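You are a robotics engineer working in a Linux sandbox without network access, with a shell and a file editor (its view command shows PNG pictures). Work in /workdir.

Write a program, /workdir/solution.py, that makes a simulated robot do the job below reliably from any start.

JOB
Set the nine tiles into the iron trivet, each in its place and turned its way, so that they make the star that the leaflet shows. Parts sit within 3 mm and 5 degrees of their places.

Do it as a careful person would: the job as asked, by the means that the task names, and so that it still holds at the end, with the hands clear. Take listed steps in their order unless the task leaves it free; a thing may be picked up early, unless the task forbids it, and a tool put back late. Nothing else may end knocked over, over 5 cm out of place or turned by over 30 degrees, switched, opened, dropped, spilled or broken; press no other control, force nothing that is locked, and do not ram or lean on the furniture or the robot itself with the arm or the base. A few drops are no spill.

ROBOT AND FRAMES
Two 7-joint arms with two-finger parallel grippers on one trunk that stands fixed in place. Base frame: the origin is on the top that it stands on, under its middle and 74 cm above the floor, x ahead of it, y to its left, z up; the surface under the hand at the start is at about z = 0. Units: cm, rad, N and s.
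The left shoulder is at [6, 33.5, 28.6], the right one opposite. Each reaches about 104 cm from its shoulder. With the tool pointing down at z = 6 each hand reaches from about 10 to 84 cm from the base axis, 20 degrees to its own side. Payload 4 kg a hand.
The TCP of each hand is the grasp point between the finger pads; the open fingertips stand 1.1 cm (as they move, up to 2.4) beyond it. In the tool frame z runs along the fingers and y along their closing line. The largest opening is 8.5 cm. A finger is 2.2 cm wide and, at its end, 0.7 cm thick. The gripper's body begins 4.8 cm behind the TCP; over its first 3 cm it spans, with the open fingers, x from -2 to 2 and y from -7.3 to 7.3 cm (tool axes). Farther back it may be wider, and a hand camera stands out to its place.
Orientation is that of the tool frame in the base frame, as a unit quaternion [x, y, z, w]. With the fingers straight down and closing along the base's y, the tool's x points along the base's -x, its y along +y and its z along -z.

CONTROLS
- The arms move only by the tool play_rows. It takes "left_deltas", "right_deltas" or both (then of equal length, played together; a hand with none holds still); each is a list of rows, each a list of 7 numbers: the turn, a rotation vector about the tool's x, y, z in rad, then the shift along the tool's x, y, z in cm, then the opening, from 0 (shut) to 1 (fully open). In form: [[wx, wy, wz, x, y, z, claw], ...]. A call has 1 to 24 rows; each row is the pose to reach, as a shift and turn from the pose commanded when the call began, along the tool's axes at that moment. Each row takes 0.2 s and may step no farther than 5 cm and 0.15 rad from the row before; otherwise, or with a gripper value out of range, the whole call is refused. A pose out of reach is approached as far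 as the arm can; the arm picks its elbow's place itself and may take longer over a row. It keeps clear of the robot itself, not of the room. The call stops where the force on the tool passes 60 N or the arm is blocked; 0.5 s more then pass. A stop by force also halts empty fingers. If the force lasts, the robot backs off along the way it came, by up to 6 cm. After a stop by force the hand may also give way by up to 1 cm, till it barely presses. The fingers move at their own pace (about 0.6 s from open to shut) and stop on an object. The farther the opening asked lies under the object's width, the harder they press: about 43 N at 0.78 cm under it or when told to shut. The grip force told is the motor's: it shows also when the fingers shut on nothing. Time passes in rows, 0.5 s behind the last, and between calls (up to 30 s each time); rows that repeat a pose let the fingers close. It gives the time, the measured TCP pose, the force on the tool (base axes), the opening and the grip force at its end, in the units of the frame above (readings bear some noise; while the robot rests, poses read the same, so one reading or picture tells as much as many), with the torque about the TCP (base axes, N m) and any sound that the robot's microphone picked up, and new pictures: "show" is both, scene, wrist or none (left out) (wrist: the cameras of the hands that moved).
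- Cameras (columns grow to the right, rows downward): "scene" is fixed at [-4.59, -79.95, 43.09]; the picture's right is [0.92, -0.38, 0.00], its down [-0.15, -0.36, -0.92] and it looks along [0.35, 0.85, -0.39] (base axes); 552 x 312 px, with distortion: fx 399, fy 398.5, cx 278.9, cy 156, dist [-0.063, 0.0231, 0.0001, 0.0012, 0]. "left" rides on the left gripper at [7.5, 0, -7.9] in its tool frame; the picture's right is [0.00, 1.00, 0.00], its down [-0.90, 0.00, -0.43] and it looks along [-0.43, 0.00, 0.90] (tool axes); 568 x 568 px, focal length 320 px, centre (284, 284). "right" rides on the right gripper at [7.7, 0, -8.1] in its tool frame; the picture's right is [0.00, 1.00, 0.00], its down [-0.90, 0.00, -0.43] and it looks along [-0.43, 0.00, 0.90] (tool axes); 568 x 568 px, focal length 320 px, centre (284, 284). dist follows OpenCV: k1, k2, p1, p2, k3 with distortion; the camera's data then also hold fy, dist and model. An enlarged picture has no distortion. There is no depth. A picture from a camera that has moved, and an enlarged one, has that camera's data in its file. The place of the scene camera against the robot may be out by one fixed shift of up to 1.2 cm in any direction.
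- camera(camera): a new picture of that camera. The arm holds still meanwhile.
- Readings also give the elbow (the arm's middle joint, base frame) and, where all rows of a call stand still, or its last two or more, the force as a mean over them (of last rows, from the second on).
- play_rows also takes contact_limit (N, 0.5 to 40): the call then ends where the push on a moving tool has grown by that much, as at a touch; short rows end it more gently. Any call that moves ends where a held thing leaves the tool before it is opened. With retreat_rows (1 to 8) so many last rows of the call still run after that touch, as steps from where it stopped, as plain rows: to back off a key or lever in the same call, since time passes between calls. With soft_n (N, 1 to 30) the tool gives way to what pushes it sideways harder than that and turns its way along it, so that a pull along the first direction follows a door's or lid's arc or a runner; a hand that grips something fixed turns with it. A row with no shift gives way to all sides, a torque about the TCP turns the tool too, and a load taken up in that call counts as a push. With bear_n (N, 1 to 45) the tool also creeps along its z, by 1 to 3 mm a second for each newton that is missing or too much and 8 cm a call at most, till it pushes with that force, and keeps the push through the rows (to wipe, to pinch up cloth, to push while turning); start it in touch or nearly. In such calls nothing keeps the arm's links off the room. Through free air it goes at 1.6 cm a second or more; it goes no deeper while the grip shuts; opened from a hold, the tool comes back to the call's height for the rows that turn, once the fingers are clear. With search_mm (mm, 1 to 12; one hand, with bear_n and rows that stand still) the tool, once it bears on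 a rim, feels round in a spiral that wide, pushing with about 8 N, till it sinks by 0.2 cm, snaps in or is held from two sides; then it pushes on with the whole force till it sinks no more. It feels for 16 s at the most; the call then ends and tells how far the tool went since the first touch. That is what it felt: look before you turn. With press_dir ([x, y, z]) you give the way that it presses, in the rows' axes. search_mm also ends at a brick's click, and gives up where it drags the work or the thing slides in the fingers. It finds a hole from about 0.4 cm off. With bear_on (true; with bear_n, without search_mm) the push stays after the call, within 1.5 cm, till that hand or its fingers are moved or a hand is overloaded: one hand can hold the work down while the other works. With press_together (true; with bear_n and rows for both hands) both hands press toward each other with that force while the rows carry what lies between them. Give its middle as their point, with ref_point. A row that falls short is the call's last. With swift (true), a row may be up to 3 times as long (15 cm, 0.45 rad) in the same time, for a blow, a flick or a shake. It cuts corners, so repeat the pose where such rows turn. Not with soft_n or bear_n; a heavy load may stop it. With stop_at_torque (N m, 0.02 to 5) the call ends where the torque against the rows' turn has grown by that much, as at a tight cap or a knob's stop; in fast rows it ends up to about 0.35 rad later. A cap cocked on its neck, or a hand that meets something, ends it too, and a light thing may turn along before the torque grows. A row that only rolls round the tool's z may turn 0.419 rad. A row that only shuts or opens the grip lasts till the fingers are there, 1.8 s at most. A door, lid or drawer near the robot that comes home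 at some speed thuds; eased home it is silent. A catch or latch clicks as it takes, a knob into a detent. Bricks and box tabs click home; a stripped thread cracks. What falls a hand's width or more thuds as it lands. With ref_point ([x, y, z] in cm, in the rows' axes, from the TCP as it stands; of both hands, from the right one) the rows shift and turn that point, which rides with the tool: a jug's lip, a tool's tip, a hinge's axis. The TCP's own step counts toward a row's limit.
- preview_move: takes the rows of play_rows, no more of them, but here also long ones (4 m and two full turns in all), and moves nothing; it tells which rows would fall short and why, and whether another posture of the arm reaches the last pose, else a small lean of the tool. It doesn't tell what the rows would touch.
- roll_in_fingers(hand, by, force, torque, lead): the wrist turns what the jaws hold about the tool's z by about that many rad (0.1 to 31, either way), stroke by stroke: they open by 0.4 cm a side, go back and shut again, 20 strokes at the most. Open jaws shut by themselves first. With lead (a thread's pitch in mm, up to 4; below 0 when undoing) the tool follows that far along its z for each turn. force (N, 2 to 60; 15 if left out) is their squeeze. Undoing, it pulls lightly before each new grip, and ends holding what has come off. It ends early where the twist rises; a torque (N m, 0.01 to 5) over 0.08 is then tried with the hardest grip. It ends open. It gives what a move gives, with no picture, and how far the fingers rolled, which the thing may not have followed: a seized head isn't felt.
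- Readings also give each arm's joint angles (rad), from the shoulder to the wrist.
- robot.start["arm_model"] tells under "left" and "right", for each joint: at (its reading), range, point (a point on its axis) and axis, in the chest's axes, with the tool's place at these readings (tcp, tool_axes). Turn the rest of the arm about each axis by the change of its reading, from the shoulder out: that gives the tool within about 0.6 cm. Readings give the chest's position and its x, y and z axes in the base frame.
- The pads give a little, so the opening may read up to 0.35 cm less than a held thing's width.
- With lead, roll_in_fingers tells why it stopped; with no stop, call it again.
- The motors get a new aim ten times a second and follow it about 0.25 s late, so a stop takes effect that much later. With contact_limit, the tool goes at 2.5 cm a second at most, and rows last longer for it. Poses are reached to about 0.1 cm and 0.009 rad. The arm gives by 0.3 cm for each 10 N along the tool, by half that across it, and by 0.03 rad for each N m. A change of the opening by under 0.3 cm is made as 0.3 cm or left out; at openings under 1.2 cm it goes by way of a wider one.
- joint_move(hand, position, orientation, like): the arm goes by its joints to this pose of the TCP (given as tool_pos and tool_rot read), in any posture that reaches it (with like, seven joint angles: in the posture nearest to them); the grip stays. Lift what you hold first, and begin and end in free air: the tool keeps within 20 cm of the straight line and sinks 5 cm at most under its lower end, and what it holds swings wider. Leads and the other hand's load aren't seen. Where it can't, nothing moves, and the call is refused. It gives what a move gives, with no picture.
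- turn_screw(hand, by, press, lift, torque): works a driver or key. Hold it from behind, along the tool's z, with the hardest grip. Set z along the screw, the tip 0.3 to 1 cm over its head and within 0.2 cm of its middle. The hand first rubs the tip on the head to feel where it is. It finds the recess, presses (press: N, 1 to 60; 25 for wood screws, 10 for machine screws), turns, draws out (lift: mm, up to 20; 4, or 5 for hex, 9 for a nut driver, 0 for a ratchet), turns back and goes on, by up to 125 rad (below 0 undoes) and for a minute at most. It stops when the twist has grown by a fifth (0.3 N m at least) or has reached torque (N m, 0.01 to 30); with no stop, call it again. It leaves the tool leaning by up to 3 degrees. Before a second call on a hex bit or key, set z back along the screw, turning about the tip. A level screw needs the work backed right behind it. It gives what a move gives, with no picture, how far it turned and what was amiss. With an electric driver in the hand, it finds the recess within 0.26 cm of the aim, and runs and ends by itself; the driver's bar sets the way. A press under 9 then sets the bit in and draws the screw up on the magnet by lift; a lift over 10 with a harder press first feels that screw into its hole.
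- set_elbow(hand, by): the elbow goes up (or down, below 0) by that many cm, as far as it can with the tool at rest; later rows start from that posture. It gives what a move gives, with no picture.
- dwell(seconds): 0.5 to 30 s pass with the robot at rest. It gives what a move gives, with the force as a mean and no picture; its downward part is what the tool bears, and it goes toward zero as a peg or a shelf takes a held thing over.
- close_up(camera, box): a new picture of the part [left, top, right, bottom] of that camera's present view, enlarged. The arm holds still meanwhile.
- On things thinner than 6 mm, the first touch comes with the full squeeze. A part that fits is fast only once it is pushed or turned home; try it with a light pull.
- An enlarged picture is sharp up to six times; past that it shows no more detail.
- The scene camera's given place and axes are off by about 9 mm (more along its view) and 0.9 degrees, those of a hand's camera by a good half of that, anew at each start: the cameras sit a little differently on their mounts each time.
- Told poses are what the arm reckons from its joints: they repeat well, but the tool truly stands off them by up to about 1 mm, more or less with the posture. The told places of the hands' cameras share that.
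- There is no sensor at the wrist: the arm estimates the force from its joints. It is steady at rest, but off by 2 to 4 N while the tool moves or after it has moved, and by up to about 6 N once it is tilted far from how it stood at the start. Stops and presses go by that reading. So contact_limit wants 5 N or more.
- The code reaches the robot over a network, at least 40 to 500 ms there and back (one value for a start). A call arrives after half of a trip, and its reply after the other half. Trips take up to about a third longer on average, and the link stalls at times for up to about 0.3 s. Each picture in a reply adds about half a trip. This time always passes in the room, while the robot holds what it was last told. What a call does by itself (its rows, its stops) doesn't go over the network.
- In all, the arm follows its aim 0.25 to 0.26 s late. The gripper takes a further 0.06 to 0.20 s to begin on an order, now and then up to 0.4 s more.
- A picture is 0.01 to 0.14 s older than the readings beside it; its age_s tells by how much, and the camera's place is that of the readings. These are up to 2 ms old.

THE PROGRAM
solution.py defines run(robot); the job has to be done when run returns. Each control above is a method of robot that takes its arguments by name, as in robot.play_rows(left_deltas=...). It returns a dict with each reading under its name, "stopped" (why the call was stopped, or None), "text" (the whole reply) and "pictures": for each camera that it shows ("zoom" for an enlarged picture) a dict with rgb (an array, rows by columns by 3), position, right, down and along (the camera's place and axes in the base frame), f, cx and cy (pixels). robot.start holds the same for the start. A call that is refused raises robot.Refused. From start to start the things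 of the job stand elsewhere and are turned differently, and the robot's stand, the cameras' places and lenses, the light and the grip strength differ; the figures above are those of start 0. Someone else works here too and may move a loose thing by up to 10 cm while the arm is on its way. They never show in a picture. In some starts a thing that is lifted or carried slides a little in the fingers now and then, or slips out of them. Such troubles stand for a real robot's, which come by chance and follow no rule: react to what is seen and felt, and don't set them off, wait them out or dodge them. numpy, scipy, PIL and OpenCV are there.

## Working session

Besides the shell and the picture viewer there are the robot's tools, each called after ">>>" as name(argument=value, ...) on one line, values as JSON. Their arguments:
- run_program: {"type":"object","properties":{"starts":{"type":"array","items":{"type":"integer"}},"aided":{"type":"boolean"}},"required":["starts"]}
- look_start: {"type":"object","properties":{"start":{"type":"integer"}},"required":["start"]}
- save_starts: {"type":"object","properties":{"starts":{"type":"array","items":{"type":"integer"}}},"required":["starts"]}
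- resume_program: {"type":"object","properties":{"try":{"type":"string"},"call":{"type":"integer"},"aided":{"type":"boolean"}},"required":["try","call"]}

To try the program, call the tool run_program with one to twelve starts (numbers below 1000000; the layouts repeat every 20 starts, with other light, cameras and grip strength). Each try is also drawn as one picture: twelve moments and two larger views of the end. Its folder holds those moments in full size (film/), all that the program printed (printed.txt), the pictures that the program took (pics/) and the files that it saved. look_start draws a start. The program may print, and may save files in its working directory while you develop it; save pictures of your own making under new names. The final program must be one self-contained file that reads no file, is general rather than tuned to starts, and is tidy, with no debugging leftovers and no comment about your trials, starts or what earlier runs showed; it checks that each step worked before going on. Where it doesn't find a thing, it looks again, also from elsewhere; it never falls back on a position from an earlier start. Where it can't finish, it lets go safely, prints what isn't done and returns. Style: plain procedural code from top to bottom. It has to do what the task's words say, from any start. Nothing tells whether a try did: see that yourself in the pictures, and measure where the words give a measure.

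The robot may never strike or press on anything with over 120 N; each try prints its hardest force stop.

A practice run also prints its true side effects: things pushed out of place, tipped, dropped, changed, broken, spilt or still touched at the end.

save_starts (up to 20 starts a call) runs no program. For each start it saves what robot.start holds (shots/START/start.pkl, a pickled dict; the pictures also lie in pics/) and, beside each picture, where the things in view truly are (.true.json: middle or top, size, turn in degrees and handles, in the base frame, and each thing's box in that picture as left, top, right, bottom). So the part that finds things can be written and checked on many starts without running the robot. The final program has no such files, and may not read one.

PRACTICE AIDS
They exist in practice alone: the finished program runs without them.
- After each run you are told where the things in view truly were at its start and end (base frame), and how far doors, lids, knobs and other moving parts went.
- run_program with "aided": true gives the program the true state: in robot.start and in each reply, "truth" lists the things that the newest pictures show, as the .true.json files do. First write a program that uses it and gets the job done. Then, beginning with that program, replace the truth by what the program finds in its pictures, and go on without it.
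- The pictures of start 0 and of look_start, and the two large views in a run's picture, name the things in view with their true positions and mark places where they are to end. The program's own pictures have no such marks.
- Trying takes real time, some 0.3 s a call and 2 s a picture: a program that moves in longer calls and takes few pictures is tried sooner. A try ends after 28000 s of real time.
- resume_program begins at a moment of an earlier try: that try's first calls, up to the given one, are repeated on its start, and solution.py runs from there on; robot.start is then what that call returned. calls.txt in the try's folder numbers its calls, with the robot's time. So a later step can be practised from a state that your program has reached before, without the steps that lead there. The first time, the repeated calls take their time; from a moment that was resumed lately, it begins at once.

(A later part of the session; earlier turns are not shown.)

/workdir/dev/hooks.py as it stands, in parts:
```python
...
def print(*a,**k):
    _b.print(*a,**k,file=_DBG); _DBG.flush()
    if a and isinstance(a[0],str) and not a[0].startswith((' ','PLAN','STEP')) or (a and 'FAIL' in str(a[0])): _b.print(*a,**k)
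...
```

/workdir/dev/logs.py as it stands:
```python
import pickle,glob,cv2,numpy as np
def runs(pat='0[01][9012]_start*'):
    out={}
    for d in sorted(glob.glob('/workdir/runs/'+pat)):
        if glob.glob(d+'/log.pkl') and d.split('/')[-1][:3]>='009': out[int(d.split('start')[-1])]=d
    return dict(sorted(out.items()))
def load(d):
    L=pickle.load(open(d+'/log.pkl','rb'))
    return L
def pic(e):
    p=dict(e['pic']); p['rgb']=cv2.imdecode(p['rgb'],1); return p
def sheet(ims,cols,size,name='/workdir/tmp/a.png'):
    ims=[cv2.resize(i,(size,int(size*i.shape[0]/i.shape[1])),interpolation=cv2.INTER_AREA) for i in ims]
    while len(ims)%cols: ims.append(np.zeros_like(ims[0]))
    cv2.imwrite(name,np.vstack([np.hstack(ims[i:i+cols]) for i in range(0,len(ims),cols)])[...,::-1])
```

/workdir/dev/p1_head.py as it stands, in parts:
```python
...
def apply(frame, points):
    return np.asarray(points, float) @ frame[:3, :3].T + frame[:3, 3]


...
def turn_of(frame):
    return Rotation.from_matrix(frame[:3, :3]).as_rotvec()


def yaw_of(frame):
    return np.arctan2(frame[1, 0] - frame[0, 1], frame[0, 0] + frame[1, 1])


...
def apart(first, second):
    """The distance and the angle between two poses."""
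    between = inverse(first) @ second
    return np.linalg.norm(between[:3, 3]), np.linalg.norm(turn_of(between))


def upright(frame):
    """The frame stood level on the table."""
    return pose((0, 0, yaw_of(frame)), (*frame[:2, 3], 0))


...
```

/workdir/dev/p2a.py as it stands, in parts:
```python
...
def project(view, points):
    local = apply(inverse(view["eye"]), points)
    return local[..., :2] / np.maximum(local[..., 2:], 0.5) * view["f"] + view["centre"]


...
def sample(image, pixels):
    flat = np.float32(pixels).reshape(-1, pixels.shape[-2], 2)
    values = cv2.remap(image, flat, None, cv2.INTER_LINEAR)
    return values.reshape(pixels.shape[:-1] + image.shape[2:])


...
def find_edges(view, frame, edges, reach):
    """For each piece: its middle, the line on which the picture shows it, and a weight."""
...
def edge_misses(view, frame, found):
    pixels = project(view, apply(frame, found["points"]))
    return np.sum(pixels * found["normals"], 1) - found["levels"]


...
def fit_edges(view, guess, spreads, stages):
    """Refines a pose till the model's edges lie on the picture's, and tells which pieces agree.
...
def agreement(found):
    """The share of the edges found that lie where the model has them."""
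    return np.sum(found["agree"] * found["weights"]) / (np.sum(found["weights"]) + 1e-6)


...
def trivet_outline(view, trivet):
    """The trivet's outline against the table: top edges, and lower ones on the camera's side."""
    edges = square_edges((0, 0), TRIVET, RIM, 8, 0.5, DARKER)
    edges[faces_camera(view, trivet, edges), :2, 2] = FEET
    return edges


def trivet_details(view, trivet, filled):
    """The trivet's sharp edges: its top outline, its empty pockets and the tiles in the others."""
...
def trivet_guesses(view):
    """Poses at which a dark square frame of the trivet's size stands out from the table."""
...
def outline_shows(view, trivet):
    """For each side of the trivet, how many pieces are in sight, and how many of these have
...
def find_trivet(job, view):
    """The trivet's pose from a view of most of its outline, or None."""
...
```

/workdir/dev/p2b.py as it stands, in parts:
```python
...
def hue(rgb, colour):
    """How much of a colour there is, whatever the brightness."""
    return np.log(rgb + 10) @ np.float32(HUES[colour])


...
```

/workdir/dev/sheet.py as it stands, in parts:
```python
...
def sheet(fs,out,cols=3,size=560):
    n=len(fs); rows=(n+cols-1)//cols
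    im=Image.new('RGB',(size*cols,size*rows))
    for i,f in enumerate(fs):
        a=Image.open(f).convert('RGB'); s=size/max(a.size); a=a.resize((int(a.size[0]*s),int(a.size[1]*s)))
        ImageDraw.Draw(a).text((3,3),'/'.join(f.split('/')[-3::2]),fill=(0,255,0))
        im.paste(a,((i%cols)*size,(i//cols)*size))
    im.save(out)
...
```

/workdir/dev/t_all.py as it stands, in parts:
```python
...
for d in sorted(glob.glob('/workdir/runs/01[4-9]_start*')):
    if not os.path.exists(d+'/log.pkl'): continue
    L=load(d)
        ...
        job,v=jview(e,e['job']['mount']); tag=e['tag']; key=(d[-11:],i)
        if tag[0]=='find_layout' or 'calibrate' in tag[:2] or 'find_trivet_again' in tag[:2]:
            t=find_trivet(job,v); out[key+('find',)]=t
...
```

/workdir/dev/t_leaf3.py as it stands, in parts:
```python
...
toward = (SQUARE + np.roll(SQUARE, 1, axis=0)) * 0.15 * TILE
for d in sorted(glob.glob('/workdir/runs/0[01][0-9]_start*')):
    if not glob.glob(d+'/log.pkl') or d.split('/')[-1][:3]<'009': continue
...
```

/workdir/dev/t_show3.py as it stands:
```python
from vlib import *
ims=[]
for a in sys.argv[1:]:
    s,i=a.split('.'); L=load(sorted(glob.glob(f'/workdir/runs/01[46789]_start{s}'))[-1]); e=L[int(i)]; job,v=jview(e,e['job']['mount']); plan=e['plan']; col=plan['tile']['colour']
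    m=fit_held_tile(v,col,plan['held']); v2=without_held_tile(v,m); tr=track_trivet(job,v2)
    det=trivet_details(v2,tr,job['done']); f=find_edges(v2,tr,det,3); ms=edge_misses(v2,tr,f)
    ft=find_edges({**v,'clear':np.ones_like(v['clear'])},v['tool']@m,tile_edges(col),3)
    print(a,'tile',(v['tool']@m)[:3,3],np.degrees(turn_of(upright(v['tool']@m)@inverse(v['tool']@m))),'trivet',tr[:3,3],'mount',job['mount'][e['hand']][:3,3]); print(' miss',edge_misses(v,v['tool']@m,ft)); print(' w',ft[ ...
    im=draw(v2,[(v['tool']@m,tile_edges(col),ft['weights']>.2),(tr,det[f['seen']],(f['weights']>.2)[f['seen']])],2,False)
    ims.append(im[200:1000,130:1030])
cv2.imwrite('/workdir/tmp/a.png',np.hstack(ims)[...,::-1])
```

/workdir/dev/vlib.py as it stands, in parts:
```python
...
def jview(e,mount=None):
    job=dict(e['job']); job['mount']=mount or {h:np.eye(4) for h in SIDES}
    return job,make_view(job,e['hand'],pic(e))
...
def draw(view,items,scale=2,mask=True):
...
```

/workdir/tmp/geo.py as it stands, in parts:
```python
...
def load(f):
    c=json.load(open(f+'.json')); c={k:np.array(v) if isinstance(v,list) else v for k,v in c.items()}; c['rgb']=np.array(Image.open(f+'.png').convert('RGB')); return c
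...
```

```bash
cd /workdir/dev; python - <<'EOF'
from vlib import *
L=load('/workdir/runs/018_start144'); e=L[1]; job,view=jview(e,e['job']['mount']); ims=[]
for guess,reach in itertools.product(trivet_guesses(view),(12,30)):
    outline, details = trivet_outline(view, guess), trivet_details(view, guess, job["done"])
    stages = [(outline, reach), (outline, 12), (outline, 8), (details, 4), (details, 3)]
    trivet, found = fit_edges(view, guess, (0.02, 0.02, 0.1, 1.5, 1.5, 1.0), stages)
    print(guess[:3,3],np.degrees(yaw_of(guess)),trivet[:3,3],np.degrees(turn_of(trivet)),outline_shows(view,trivet),agreement(found),found['agree'].sum(),found['seen'].sum())
    ims.append(draw(view,[(trivet,details,found['agree'])],2))
sheet([ims[0],ims[-1]],2,1000)
EOF
```

```text
[ 78.04 -22.41   0.  ] 0.0 [ 79.31 -22.28  -1.1 ] [0.88 2.16 1.87] (array([8, 7, 3, 8]), array([6, 7, 0, 8])) 0.8324611833298499 27 88
[ 78.04 -22.41   0.  ] 0.0 [ 79.31 -22.28  -1.09] [0.87 2.15 1.87] (array([8, 7, 3, 8]), array([6, 7, 0, 8])) 0.8328806777006929 27 88
[ 78.04 -22.41   0.  ] 5.0 [ 79.24 -22.04  -1.02] [0.17 2.22 0.94] (array([8, 7, 3, 8]), array([6, 7, 0, 8])) 0.794626204790778 20 80
[ 78.04 -22.41   0.  ] 5.0 [ 79.24 -22.03  -1.02] [0.17 2.22 0.95] (array([8, 7, 3, 8]), array([6, 7, 0, 8])) 0.794613223638689 20 80
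[ 77.64 -23.21   0.  ] 85.0 [ 79.23 -22.29  -1.02] [ 2.38  1.14 91.73] (array([7, 3, 8, 8]), array([7, 0, 8, 6])) 0.8557887046383713 28 88
[ 77.64 -23.21   0.  ] 85.0 [ 79.23 -22.29  -1.01] [ 2.38  1.13 91.75] (array([7, 3, 8, 8]), array([7, 0, 8, 6])) 0.855847712904594 28 88
```

View /workdir/tmp/a.png

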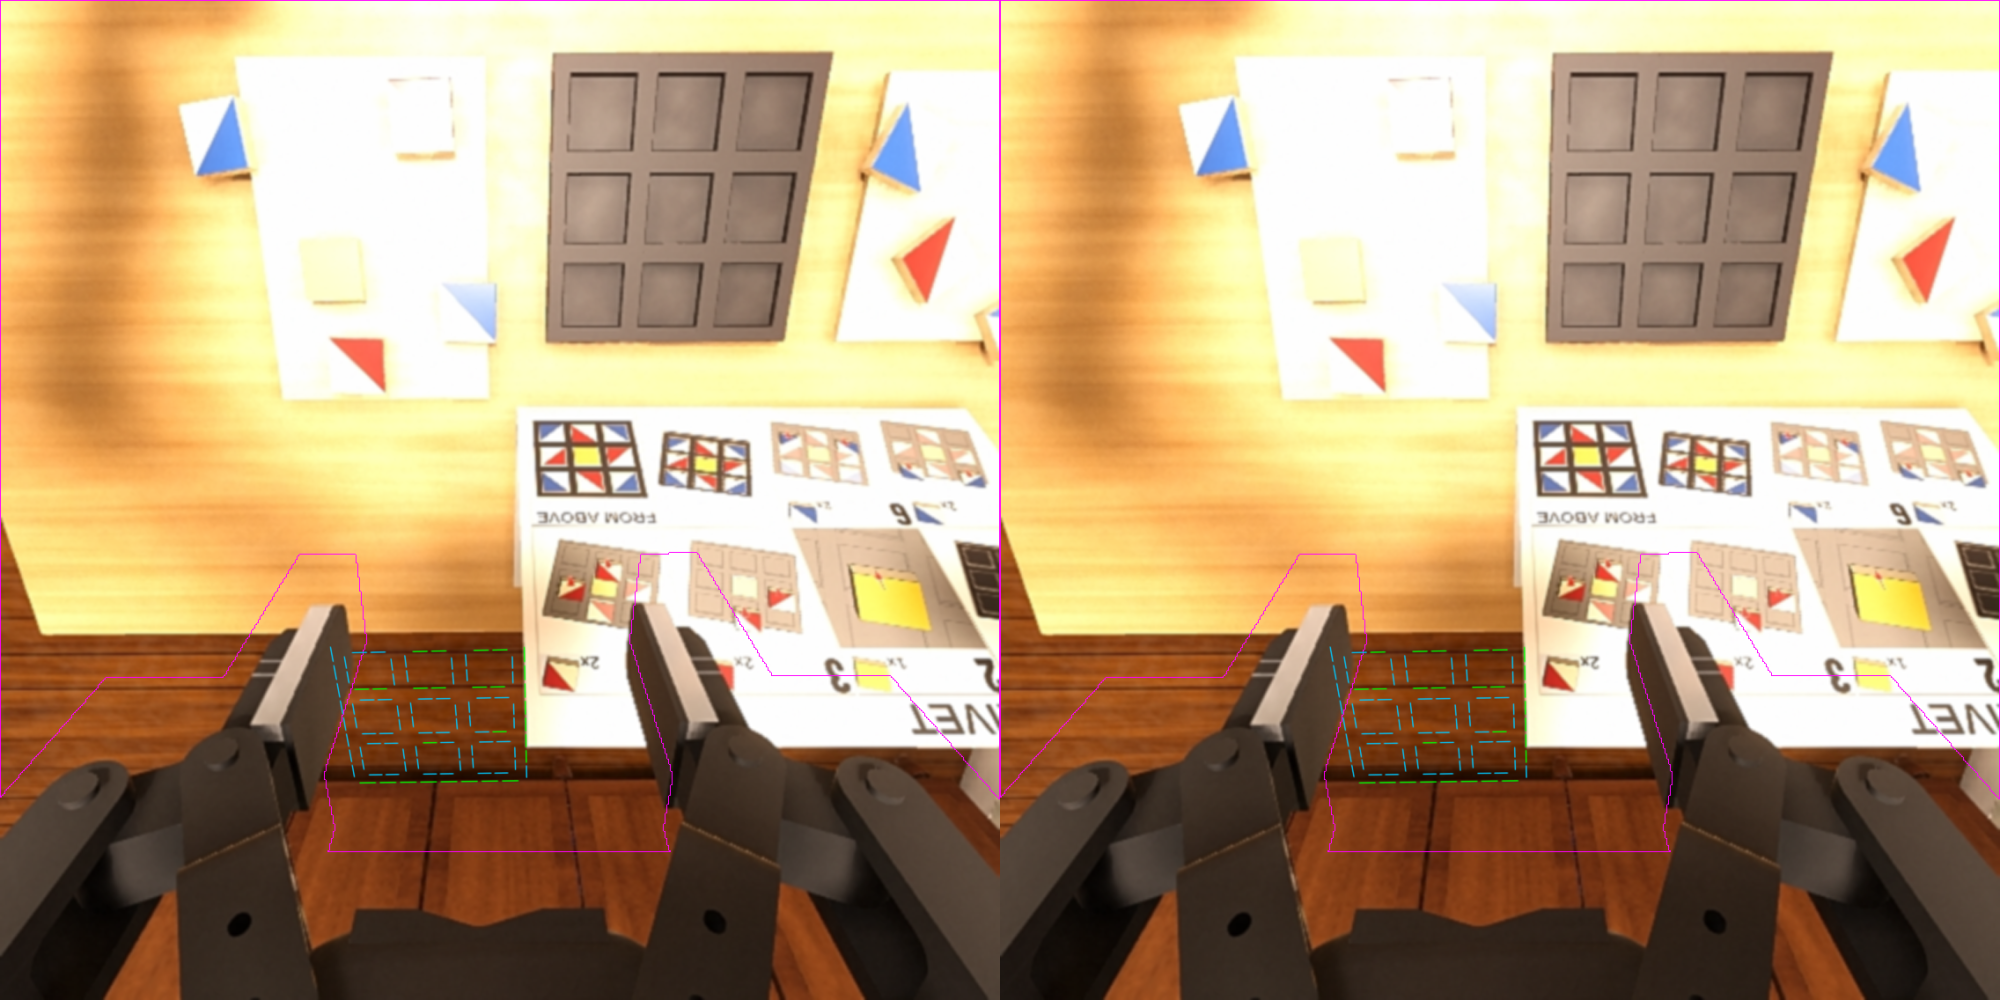

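```bash
cd /workdir/dev; cat > t_tv.py <<'EOF'
from vlib import *
rows=[]
for d in sorted(glob.glob('/workdir/runs/0[01][0-9]_start*')):
    if not glob.glob(d+'/log.pkl') or d.split('/')[-1][:3]<'009': continue
    L=load(d); T=L[-1]['job']['trivet']
    for i,e in enumerate(L):
        tag=e['tag']
        if not (tag[0]=='find_layout' or 'calibrate' in tag[:2] or 'find_trivet_again' in tag[:2]): continue
        job,v=jview(e); job['trivet']=T; job.setdefault('done',[])
        t=find_trivet(job,v)
        if t is None or apart(upright(t),T)[0]>3: print('bad',d[-12:],i,tag[:2],None if t is None else t[:3,3]); continue
        det=trivet_details(v,t,job['done']); f=find_edges(v,t,det,3); ag=(abs(edge_misses(v,t,f))<1.2)&(f['weights']>.2)
        mid=trivet_outline(v,t)[:,:2].mean(1); px=project(v,apply(t,mid*(.95,.95,1))); s=sample(v['clear'],px)>.99; h=hue(sample(v['rgb'],px)[s],'blue')
        rows.append((ag.sum()/f['seen'].sum(),agreement({**f,'agree':ag}),np.median(h),np.percentile(h,10),np.median(sample(v['rgb'],px)[s][:,0]),len(job['done']),tag[0]=='find_layout'))
rows=np.array(rows); print(len(rows)); print(np.percentile(rows,[0,1,5,50,95,100],axis=0))
print(rows[np.argsort(rows[:,0])[:8]])
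EOF
python t_tv.py & python t_show3.py 146.10 146.23; wait
```

```text
146.10 tile [36.02  2.19  4.4 ] [-0.03  0.59  0.  ] trivet [29.35  1.68 -0.03] mount [0.18 0.3  0.67]
 miss [ 0.27  0.22 -0.01 -0.09  0.99 -0.32 -0.57  0.64  0.58  0.47  0.35  0.2  -1.38 -2.35 -1.26 -1.84 -0.19 -0.11 -0.14  0.09]
 w [1. 1. 1. 1. 1. 1. 1. 1. 1. 1. 1. 1. 1. 1. 1. 1. 1. 1. 1. 1.]
146.23 tile [23.06  1.19  4.34] [ 1.48  0.16 -0.  ] trivet [29.42  1.73  0.03] mount [-0.26  0.28  0.22]
 miss [-0.14 -1.07 -1.47  0.25 -0.29 -0.08 -0.09 -0.02 -1.73 -1.32 -0.88 -0.58  0.03 -0.24  0.38 -0.12  1.99  2.02 -0.72  1.19]
 w [1. 1. 1. 1. 1. 1. 1. 1. 1. 1. 1. 1. 1. 1. 1. 1. 1. 1. 1. 1.]
bad /013_start16 33 ['look_at', 'find_trivet_again'] [27.43 -5.54 -0.58]
bad 018_start144 1 ['find_layout', 'get_bearings'] [ 79.31 -22.28  -1.1 ]
bad 018_start144 4 ['look_at', 'calibrate'] None
bad 018_start144 5 ['look_at', 'find_trivet_again'] None
374
[[  0.58   0.67  -0.5   -1.04  64.41   0.     0.  ]
 [  0.7    0.79  -0.46  -0.55  71.85   0.     0.  ]
 [  0.75   0.82  -0.37  -0.43  77.09   0.     0.  ]
 [  0.9    0.92  -0.24  -0.31 103.09   0.     0.  ]
 [  0.99   0.99  -0.14  -0.17 131.68   9.     1.  ]
 [  1.     1.    -0.03  -0.04 170.22   9.     1.  ]]
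[[  0.58   0.9   -0.28  -0.36 140.71   0.     1.  ]
 [  0.6    0.67  -0.22  -0.38 118.35   0.     0.  ]
 [  0.67   0.92  -0.22  -0.29 111.42   0.     1.  ]
 [  0.7    0.79  -0.25  -0.29 121.63   0.     1.  ]
 [  0.7    0.81  -0.26  -0.35 104.56   0.     0.  ]
 [  0.7    0.83  -0.28  -0.34 103.26   0.     0.  ]
 [  0.71   0.8   -0.22  -0.29 109.9    0.     0.  ]
 [  0.71   0.85  -0.41  -0.43 136.49   0.     0.  ]]
```

View /workdir/tmp/a.png

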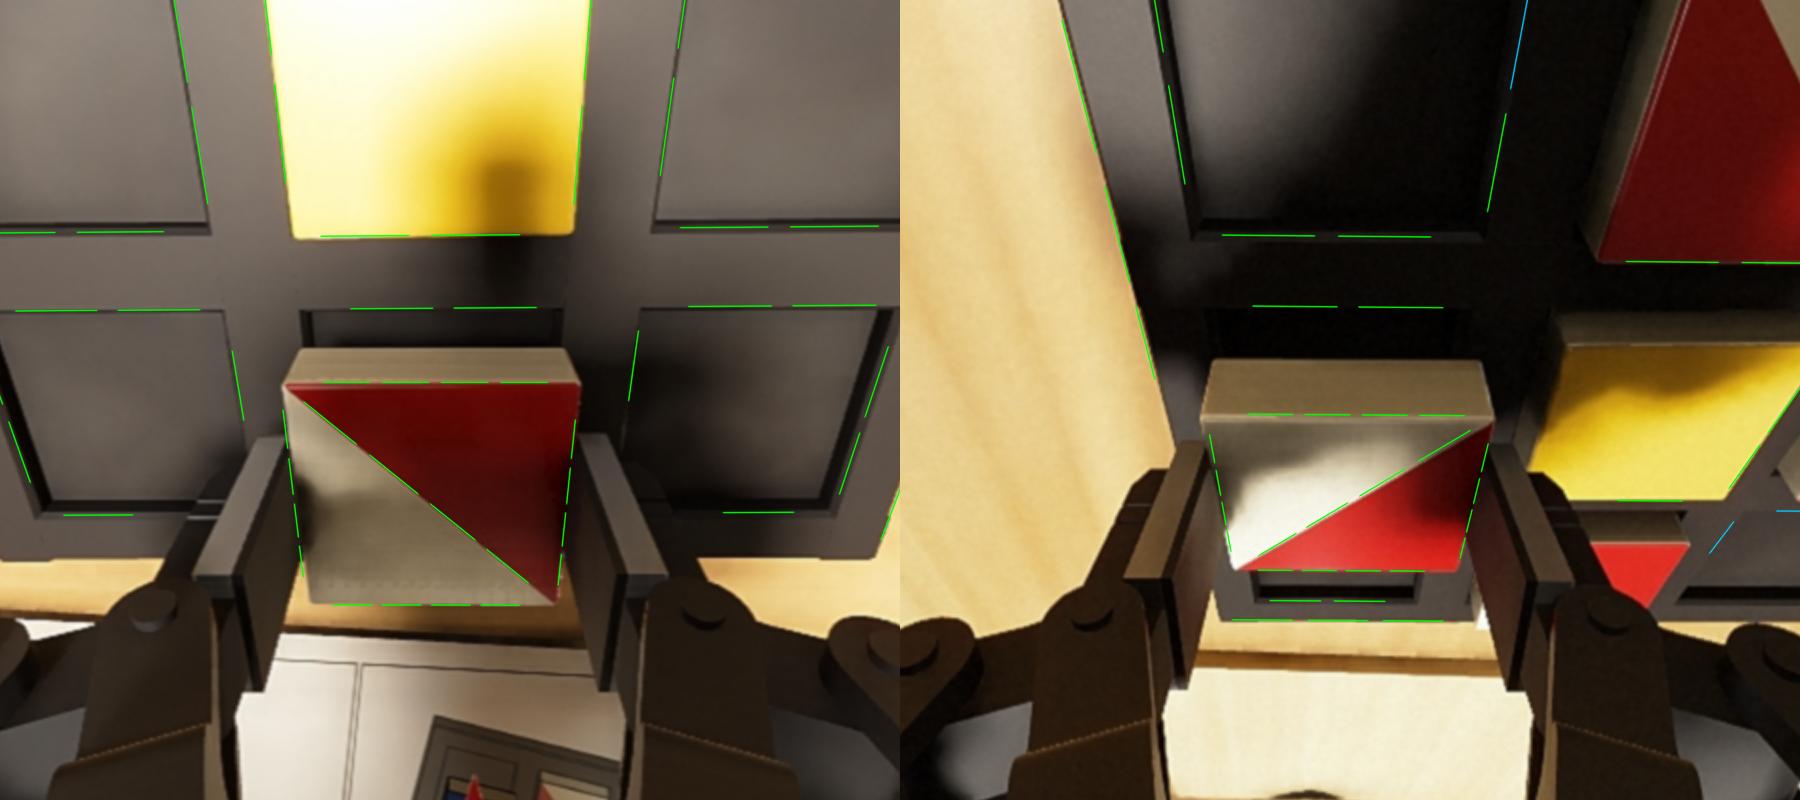

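```bash
cd /workdir/dev && cat build.sh && wc -l p*.py hooks.py && cat p1_head.py && cat p3_motion.py
```

```text
#!/bin/bash
cd /workdir/dev
python - "$@" <<'PY'
import sys
parts=[open(f).read().strip('\n') for f in ('p1_head.py','p2a.py','p2b.py','p3_motion.py','p4_task.py')]
s='\n\n\n'.join(parts)+'\n'
for extra in sys.argv[1:]: s+=open(extra).read()
open('/workdir/solution.py','w').write(s); compile(s,'solution','exec'); print(len(s.splitlines()),'lines')
PY
  140 p1_head.py
  255 p2a.py
  229 p2b.py
  210 p3_motion.py
  484 p4_task.py
   64 hooks.py
 1382 total
"""Sets the nine tiles into the iron trivet so that they make the star on the leaflet.

Units are cm and rad, and poses are 4 x 4 matrices. A tile's frame lies in the middle of its
top face, with the coloured corner toward +x +y. The trivet's frame lies on the table under
its middle, the leaflet's under the middle of its lower edge with x pointing behind the sheet.
"""
import itertools

import cv2
import numpy as np
from scipy.spatial.transform import Rotation

# The things of the job.
TILE, TILE_THICK, FACE = 4.8, 1.5, 4.77    # a tile's side and thickness, and its glazed face
TILE_COUNT = {"yellow": 1, "red": 4, "blue": 4}
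TRIVET, POCKET, SPACING = 20.9, 5.05, 6.6
RIM, FLOOR, FEET = 1.7, 1.1, 0.4    # heights of the trivet's top, pocket floors and underside
BOARD = 0.8    # the thickness of the boards that the loose tiles lie on
LEAFLET_WIDTH, LEAFLET_HEIGHT, LEAFLET_DEPTH, LEAFLET_LEAN = 42.0, 26.5, 19.3, np.radians(30)
PRINT = 9.0    # the size of the leaflet's print of the finished trivet, seen from above
PRINT_PLACE = (7.0, -15.1, 0.4)    # its middle: up, across and out of the sheet

# How the colours are told: weights for the logarithms of red, green and blue with the levels
# that are tried, and weights for red, green and blue themselves across an edge.
HUES = {"red": (1, -2, 1), "blue": (-1, 0, 1), "yellow": (-1, 2, -1)}
HUE_LEVELS = {"red": (-0.02, 0.1, 0.3, 0.7), "blue": (-0.05, 0.12, 0.35, 0.6),
              "yellow": (0.12, 0.2, 0.3, 0.42, 0.56, 0.75, 1.0)}
TINTS = {"red": (0.7, -1.4, 0.7), "blue": (-1, 0, 1), "yellow": (0, 1, -1)}
DARKER, LIGHTER = (-0.6, -0.4, 0), (0.6, 0.4, 0)

# The pockets (away from the reader, to the reader's left) in the order of the leaflet's steps.
STEPS = [(0, 0), (1, 0), (0, 1), (0, -1), (-1, 0), (1, 1), (1, -1), (-1, 1), (-1, -1)]

# The hands.
SIDES = {"left": 1, "right": -1}
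FULL_OPENING = 8.5
WIDE, NARROW, RELEASE, SQUEEZE = 6.6, 5.7, 5.45, 3.8    # openings
FINGER_HALF, FINGER_THICK = 1.1, 0.75
TIP = 2.1       # how far the fingertips stand beyond the TCP while they hold a tile
BITE = 0.85     # how far the fingertips reach down a tile's sides
WRIST, FOREARM, UPPER_ARM = 31.0, 31.4, 42.1    # from the TCP back to wrist, elbow and shoulder
NEAR, FAR = 25.2, 71.5    # the usable distances from shoulder to wrist
LEANS = (0, 0.1, -0.1, 0.2, -0.2, 0.3, -0.3, 0.4, -0.4, 0.5, -0.5)    # of the hand over a tile
TOUCH = 12.0    # the push, in N, at which a guarded move ends
NUDGES = [(0, 0), (0.22, 0), (-0.22, 0), (0, 0.22), (0, -0.22)]    # in search of a pocket
LOOK, HOVER = 3.4, 1.8    # how high the hand waits over a tile, and a tile over its seat
CROSS = 7.2    # the height of the TCP on its way between the two
HAND_BALLS = np.array([    # x, y, z and radius of balls that cover a hand, in the tool frame
    [0, 3.7, 0.8, 1.5], [0, -3.7, 0.8, 1.5], [0, 4.6, -2.5, 2.3], [0, -4.6, -2.5, 2.3],
    [0, 5.0, -5.8, 2.6], [0, -5.0, -5.8, 2.6], [8.0, 0, -8.6, 2.4], [-4.2, 0, -9.0, 2.6],
    [0, 0, -10.5, 4.5], [0, 0, -17, 4.8], [0, 0, -24, 4.8], [0, 0, -31, 6.0], [0, 0, 2.0, 2.9]])

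UP = np.array([0.0, 0.0, 1.0])
DOWNWARD = np.diag([-1.0, 1.0, -1.0, 1.0])
SQUARE = np.array([[1, 1], [-1, 1], [-1, -1], [1, -1]], float)
TILE_BOX = ((-TILE / 2, -TILE / 2, -TILE_THICK), (TILE / 2, TILE / 2, 0))
TRIVET_BOX = ((-TRIVET / 2, -TRIVET / 2, 0), (TRIVET / 2, TRIVET / 2, RIM))


# ---------------------------------------------------------------- geometry

def pose(turn=(0, 0, 0), place=(0, 0, 0)):
    result = np.eye(4)
    result[:3, :3] = cv2.Rodrigues(np.array(turn, float))[0]
    result[:3, 3] = place
    return result


def shifted(frame, by):
    return pose(place=by) @ frame


def apply(frame, points):
    return np.asarray(points, float) @ frame[:3, :3].T + frame[:3, 3]


def inverse(frame):
    return np.linalg.inv(frame)


def turn_of(frame):
    return Rotation.from_matrix(frame[:3, :3]).as_rotvec()


def yaw_of(frame):
    return np.arctan2(frame[1, 0] - frame[0, 1], frame[0, 0] + frame[1, 1])


def tilt_of(frame):
    return np.arccos(min(1.0, frame[2, 2]))


def wrap(angle, period=2 * np.pi):
    return (angle + period / 2) % period - period / 2


def apart(first, second):
    """The distance and the angle between two poses."""
    between = inverse(first) @ second
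    return np.linalg.norm(between[:3, 3]), np.linalg.norm(turn_of(between))


def upright(frame):
    """The frame stood level on the table."""
    return pose((0, 0, yaw_of(frame)), (*frame[:2, 3], 0))


def squared_to(frame, like):
    """The frame turned by quarter turns about its z so that it comes nearest to another."""
    quarters = np.round(wrap(yaw_of(like) - yaw_of(frame)) / (np.pi / 2))
    return frame @ pose((0, 0, quarters * np.pi / 2))


def box_corners(low, high):
    return np.array(list(itertools.product(*zip(low, high))), float)


def box_distance(frame, low, high, points):
    """The distance of points from a box, negative inside it."""
    local = apply(inverse(frame), points)
    beyond = np.maximum(np.array(low) - local, local - np.array(high))
    return np.linalg.norm(np.maximum(beyond, 0), axis=-1) + np.minimum(beyond.max(-1), 0)


def tool_pose(stance):
    """The tool pose for a stance: x, y, z, lean about x, lean about y, heading of the camera."""
    return pose((*stance[3:5], 0), stance[:3]) @ pose((0, 0, stance[5])) @ DOWNWARD


def stance_of(tool):
    hand = tool @ DOWNWARD
    lean = np.cross(UP, hand[:3, 2]) / np.sinc(tilt_of(hand) / np.pi)
    return np.array([*tool[:3, 3], *lean[:2], yaw_of(hand)])


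def sheet_of(leaflet):
    """The frame with x up the leaflet's sheet and z out of it."""
    return leaflet @ pose((0, LEAFLET_LEAN - np.pi / 2, 0))


# ---------------------------------------------------------------- arm model and routes

def other_hand(hand):
    return "left" if hand == "right" else "right"


def shoulder(job, hand):
    return np.array(job["arms"][hand]["point"][1]) + job["reading"]["chest position"]


def arm_at(job, hand, joints):
    """The tool pose at these joint angles, with a point on each joint's axis and the axes."""
    arm = job["arms"][hand]
    frame = pose(place=job["reading"]["chest position"])
    points, axes = [], []
    for point, axis, turn in zip(arm["point"], arm["axis"], joints - np.array(arm["at"])):
        points.append(apply(frame, point))
        axes.append(frame[:3, :3] @ axis)
        link = pose(np.array(axis) * turn)
        link[:3, 3] = point - link[:3, :3] @ point
        frame = frame @ link
    tool = pose(place=arm["tcp"])
    tool[:3, :3] = np.transpose(arm["tool_axes"])
    return frame @ tool, np.array(points), np.array(axes)


def joints_after(job, hand, joints, path):
    """The joint angles after following a path, or None where a joint comes near its end."""
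    low, high = np.transpose(job["arms"][hand]["range"])
    if joints[1] > 0:
        low[1] = -0.13    # the upper arm must not tip over behind the shoulder
    spare = np.array([0.15, 0.15, 0.15, 0.0, 0.15, 0.1, 0.2])
    low, high = np.minimum(low + spare, joints - 0.03), np.maximum(high - spare, joints + 0.03)
    for aim in [*path, path[-1]]:
        tool, points, axes = arm_at(job, hand, joints)
        jacobian = np.vstack([np.cross(axes, tool[:3, 3] - points).T / 100, axes.T])
        error = np.r_[(aim[:3, 3] - tool[:3, 3]) / 100, turn_of(aim @ inverse(tool))]
        joints = joints + jacobian.T @ np.linalg.solve(
            jacobian @ jacobian.T + 1e-4 * np.eye(6), error)
        if np.any(joints < low) or np.any(joints > high):
            return None
    return joints


def wrist_of(job, hand, tool):
    """The way from the shoulder to the wrist."""
    return apply(tool, (0, 0, -WRIST)) - shoulder(job, hand)


def stretch(job, hand, tool):
    return np.linalg.norm(wrist_of(job, hand, tool))


def winding(job, hand, tool):
    """The camera's heading counted from the arm's own; the wrist can't turn through zero."""
    out = wrist_of(job, hand, tool)
    return (stance_of(tool)[5] - np.arctan2(out[1], out[0])) % (2 * np.pi)


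def room(job, hand, path):
    """The least gap, along a path, between the hand and the leaflet or the rest of the robot."""
    balls = np.array([apply(tool, HAND_BALLS[:, :3]) for tool in path])
    posts = [(0.0, 0.0)] + [shoulder(job, either)[:2] for either in SIDES]
    gaps = [np.linalg.norm(balls[..., :2] - post, axis=-1) - 5.5 for post in posts]
    others = apply(job["aim"][other_hand(hand)], HAND_BALLS[:, :3])
    for ball, radius in zip(others, HAND_BALLS[:, 3]):
        gaps.append(np.linalg.norm(balls - ball, axis=-1) - radius - 2)
    if job["leaflet"] is not None:
        x, y, z = np.moveaxis(apply(inverse(job["leaflet"]), balls), -1, 0)
        face = z * np.sin(LEAFLET_LEAN) - x * np.cos(LEAFLET_LEAN) - PRINT_PLACE[2]
        gaps.append(np.max([face, abs(y) - LEAFLET_WIDTH / 2, z - LEAFLET_HEIGHT,
                            x - LEAFLET_DEPTH], axis=0))
    return (np.min(gaps, axis=0) - HAND_BALLS[:, 3]).min()


def glide(stances, step=3.5):
    """Tool poses, one for each row, along straight lines between stances."""
    path = []
    for start, end in zip(stances, stances[1:]):
        change = end - start
        count = int(np.ceil(max(np.linalg.norm(change[:3]) / step,
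                                np.linalg.norm(change[3:]) / 0.12, 1)))
        path += [tool_pose(start + change * row / count) for row in range(1, count + 1)]
    return path


def kept_in_reach(job, hand, tool):
    """The pose pushed outward as far as the folded elbow and the raised upper arm need."""
    wrist = wrist_of(job, hand, tool)
    out = np.linalg.norm(wrist[:2])
    least = max(np.sqrt(max(NEAR ** 2 - wrist[2] ** 2, 0)),
                np.sqrt(max(FOREARM ** 2 - (wrist[2] - UPPER_ARM) ** 2, 0)) + 5)
    return shifted(tool, (*wrist[:2] / out * max(least - out, 0), 0))


def route(job, hand, joints, start, goal, height):
    """A free path that crosses at the given height or above, and the joint angles at its end."""
    first, last = stance_of(start), stance_of(goal)
    gap = min(1.5, room(job, hand, [start, goal]) - 0.2)
    short = wrap(last[5] - first[5])
    back = -job["leaflet"][:3, 0] if job["leaflet"] is not None else np.zeros(3)
    for turn in sorted((short, short - 2 * np.pi, short + 2 * np.pi), key=abs):
        last[5] = first[5] + turn
        for rise, away, share in itertools.product((0, 8, 26), (0, 8, 16), (0.5, 0, 1)):
            lifted, above = first.copy(), last.copy()
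            lifted[2], above[2] = max(first[2], height + rise), max(last[2], height + rise)
            middle = (lifted + above) / 2 + np.r_[back * away, 0, 0, 0]
            middle[5] = first[5] + turn * share
            path = [kept_in_reach(job, hand, tool)
                    for tool in glide([first, lifted, middle, above, last])]
            if room(job, hand, path) >= gap and max(stretch(job, hand, t) for t in path) < FAR + 1:
                end = joints_after(job, hand, joints, path)
                if end is not None:
                    return path, end
                break
    return None, None


# ---------------------------------------------------------------- moving

def tool_now(job, hand):
    tool = pose(place=job["reading"][hand + "_tool_pos"])
    tool[:3, :3] = Rotation.from_quat(job["reading"][hand + "_tool_rot"]).as_matrix()
    return tool


def joints_now(job, hand):
    return np.array(job["reading"][hand + "_joint angles"])


def play(job, hand, path, guarded=False):
    """Plays tool poses as rows, at the hand's present opening. True if the hand got there."""
    rows = []
    for before, tool in zip([job["aim"][hand], *path], path):
        distance, angle = apart(before, tool)
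        count = int(max(distance / 4.8, angle / 0.145)) + 1
        between = inverse(before) @ tool
        rows += [before @ pose(turn_of(between) * row / count, between[:3, 3] * row / count)
                 for row in range(1, count + 1)]
    while rows:
        now, rows = rows[:24], rows[24:]
        steps = [inverse(job["aim"][hand]) @ tool for tool in now]
        claw = job["opening"][hand] / FULL_OPENING
        order = {hand + "_deltas": [[*map(float, [*turn_of(s), *s[:3, 3]]), claw] for s in steps]}
        if guarded:
            order["contact_limit"] = TOUCH
        reply = job["robot"].play_rows(**order)
        job["reading"].update(reply)
        tool = tool_now(job, hand)
        distance, angle = apart(now[-1], tool)
        if reply["stopped"] or distance > 0.8 or angle > 0.06:
            job["aim"][hand] = tool
            return False
        # The readings scatter about the commanded pose, so they only nudge the estimate of it.
        off = inverse(now[-1]) @ tool
        job["aim"][hand] = now[-1] @ pose(turn_of(off) * 0.25, off[:3, 3] * 0.25)
    return True


def move_straight(job, hand, goals, step=2.0, guarded=False):
    stances = [stance_of(tool) for tool in [job["aim"][hand], *goals]]
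    for before, stance in zip(stances, stances[1:]):
        stance[5] = before[5] + wrap(stance[5] - before[5])
    return play(job, hand, glide(stances, step), guarded)


def set_opening(job, hand, opening):
    job["opening"][hand] = opening
    play(job, hand, [job["aim"][hand]] * 2)


def travel(job, hand, goal, height):
    """Takes the hand to a pose through free air. True if it got there."""
    path, _ = route(job, hand, joints_now(job, hand), job["aim"][hand], goal, height)
    return path is not None and play(job, hand, path)


def approach(job, hand, goal):
    """Takes the hand to a pose low over the table, directly if it is nearly there."""
    distance, angle = apart(job["aim"][hand], goal)
    if distance < 2 and angle < 0.5:
        return move_straight(job, hand, [goal])
    return travel(job, hand, goal, CROSS)


def raise_hand(job, hand, by):
    move_straight(job, hand, [shifted(job["aim"][hand], UP * by)], 3.0)


def raise_elbow(job, hand):
    """Brings an elbow that has drifted to one side back over the arm, where it has most room."""
    across = np.cross(UP, wrist_of(job, hand, tool_now(job, hand)))
    elbow = job["reading"][hand + "_elbow"] - shoulder(job, hand)
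    if abs(elbow @ across) > 6 * np.linalg.norm(across):
        job["reading"].update(job["robot"].set_elbow(hand=hand, by=20))
        job["aim"][hand] = tool_now(job, hand)


def parking_pose(job, hand):
    bearing = SIDES[hand] * 0.6
    place = shoulder(job, hand)[:2] + 42 * np.array([np.cos(bearing), np.sin(bearing)])
    return tool_pose([*place, 33, 0, 0, bearing + np.pi])


def park(job, hand):
    if apart(job["aim"][hand], parking_pose(job, hand))[0] > 3:
        raise_elbow(job, hand)
        travel(job, hand, parking_pose(job, hand), 16)
```

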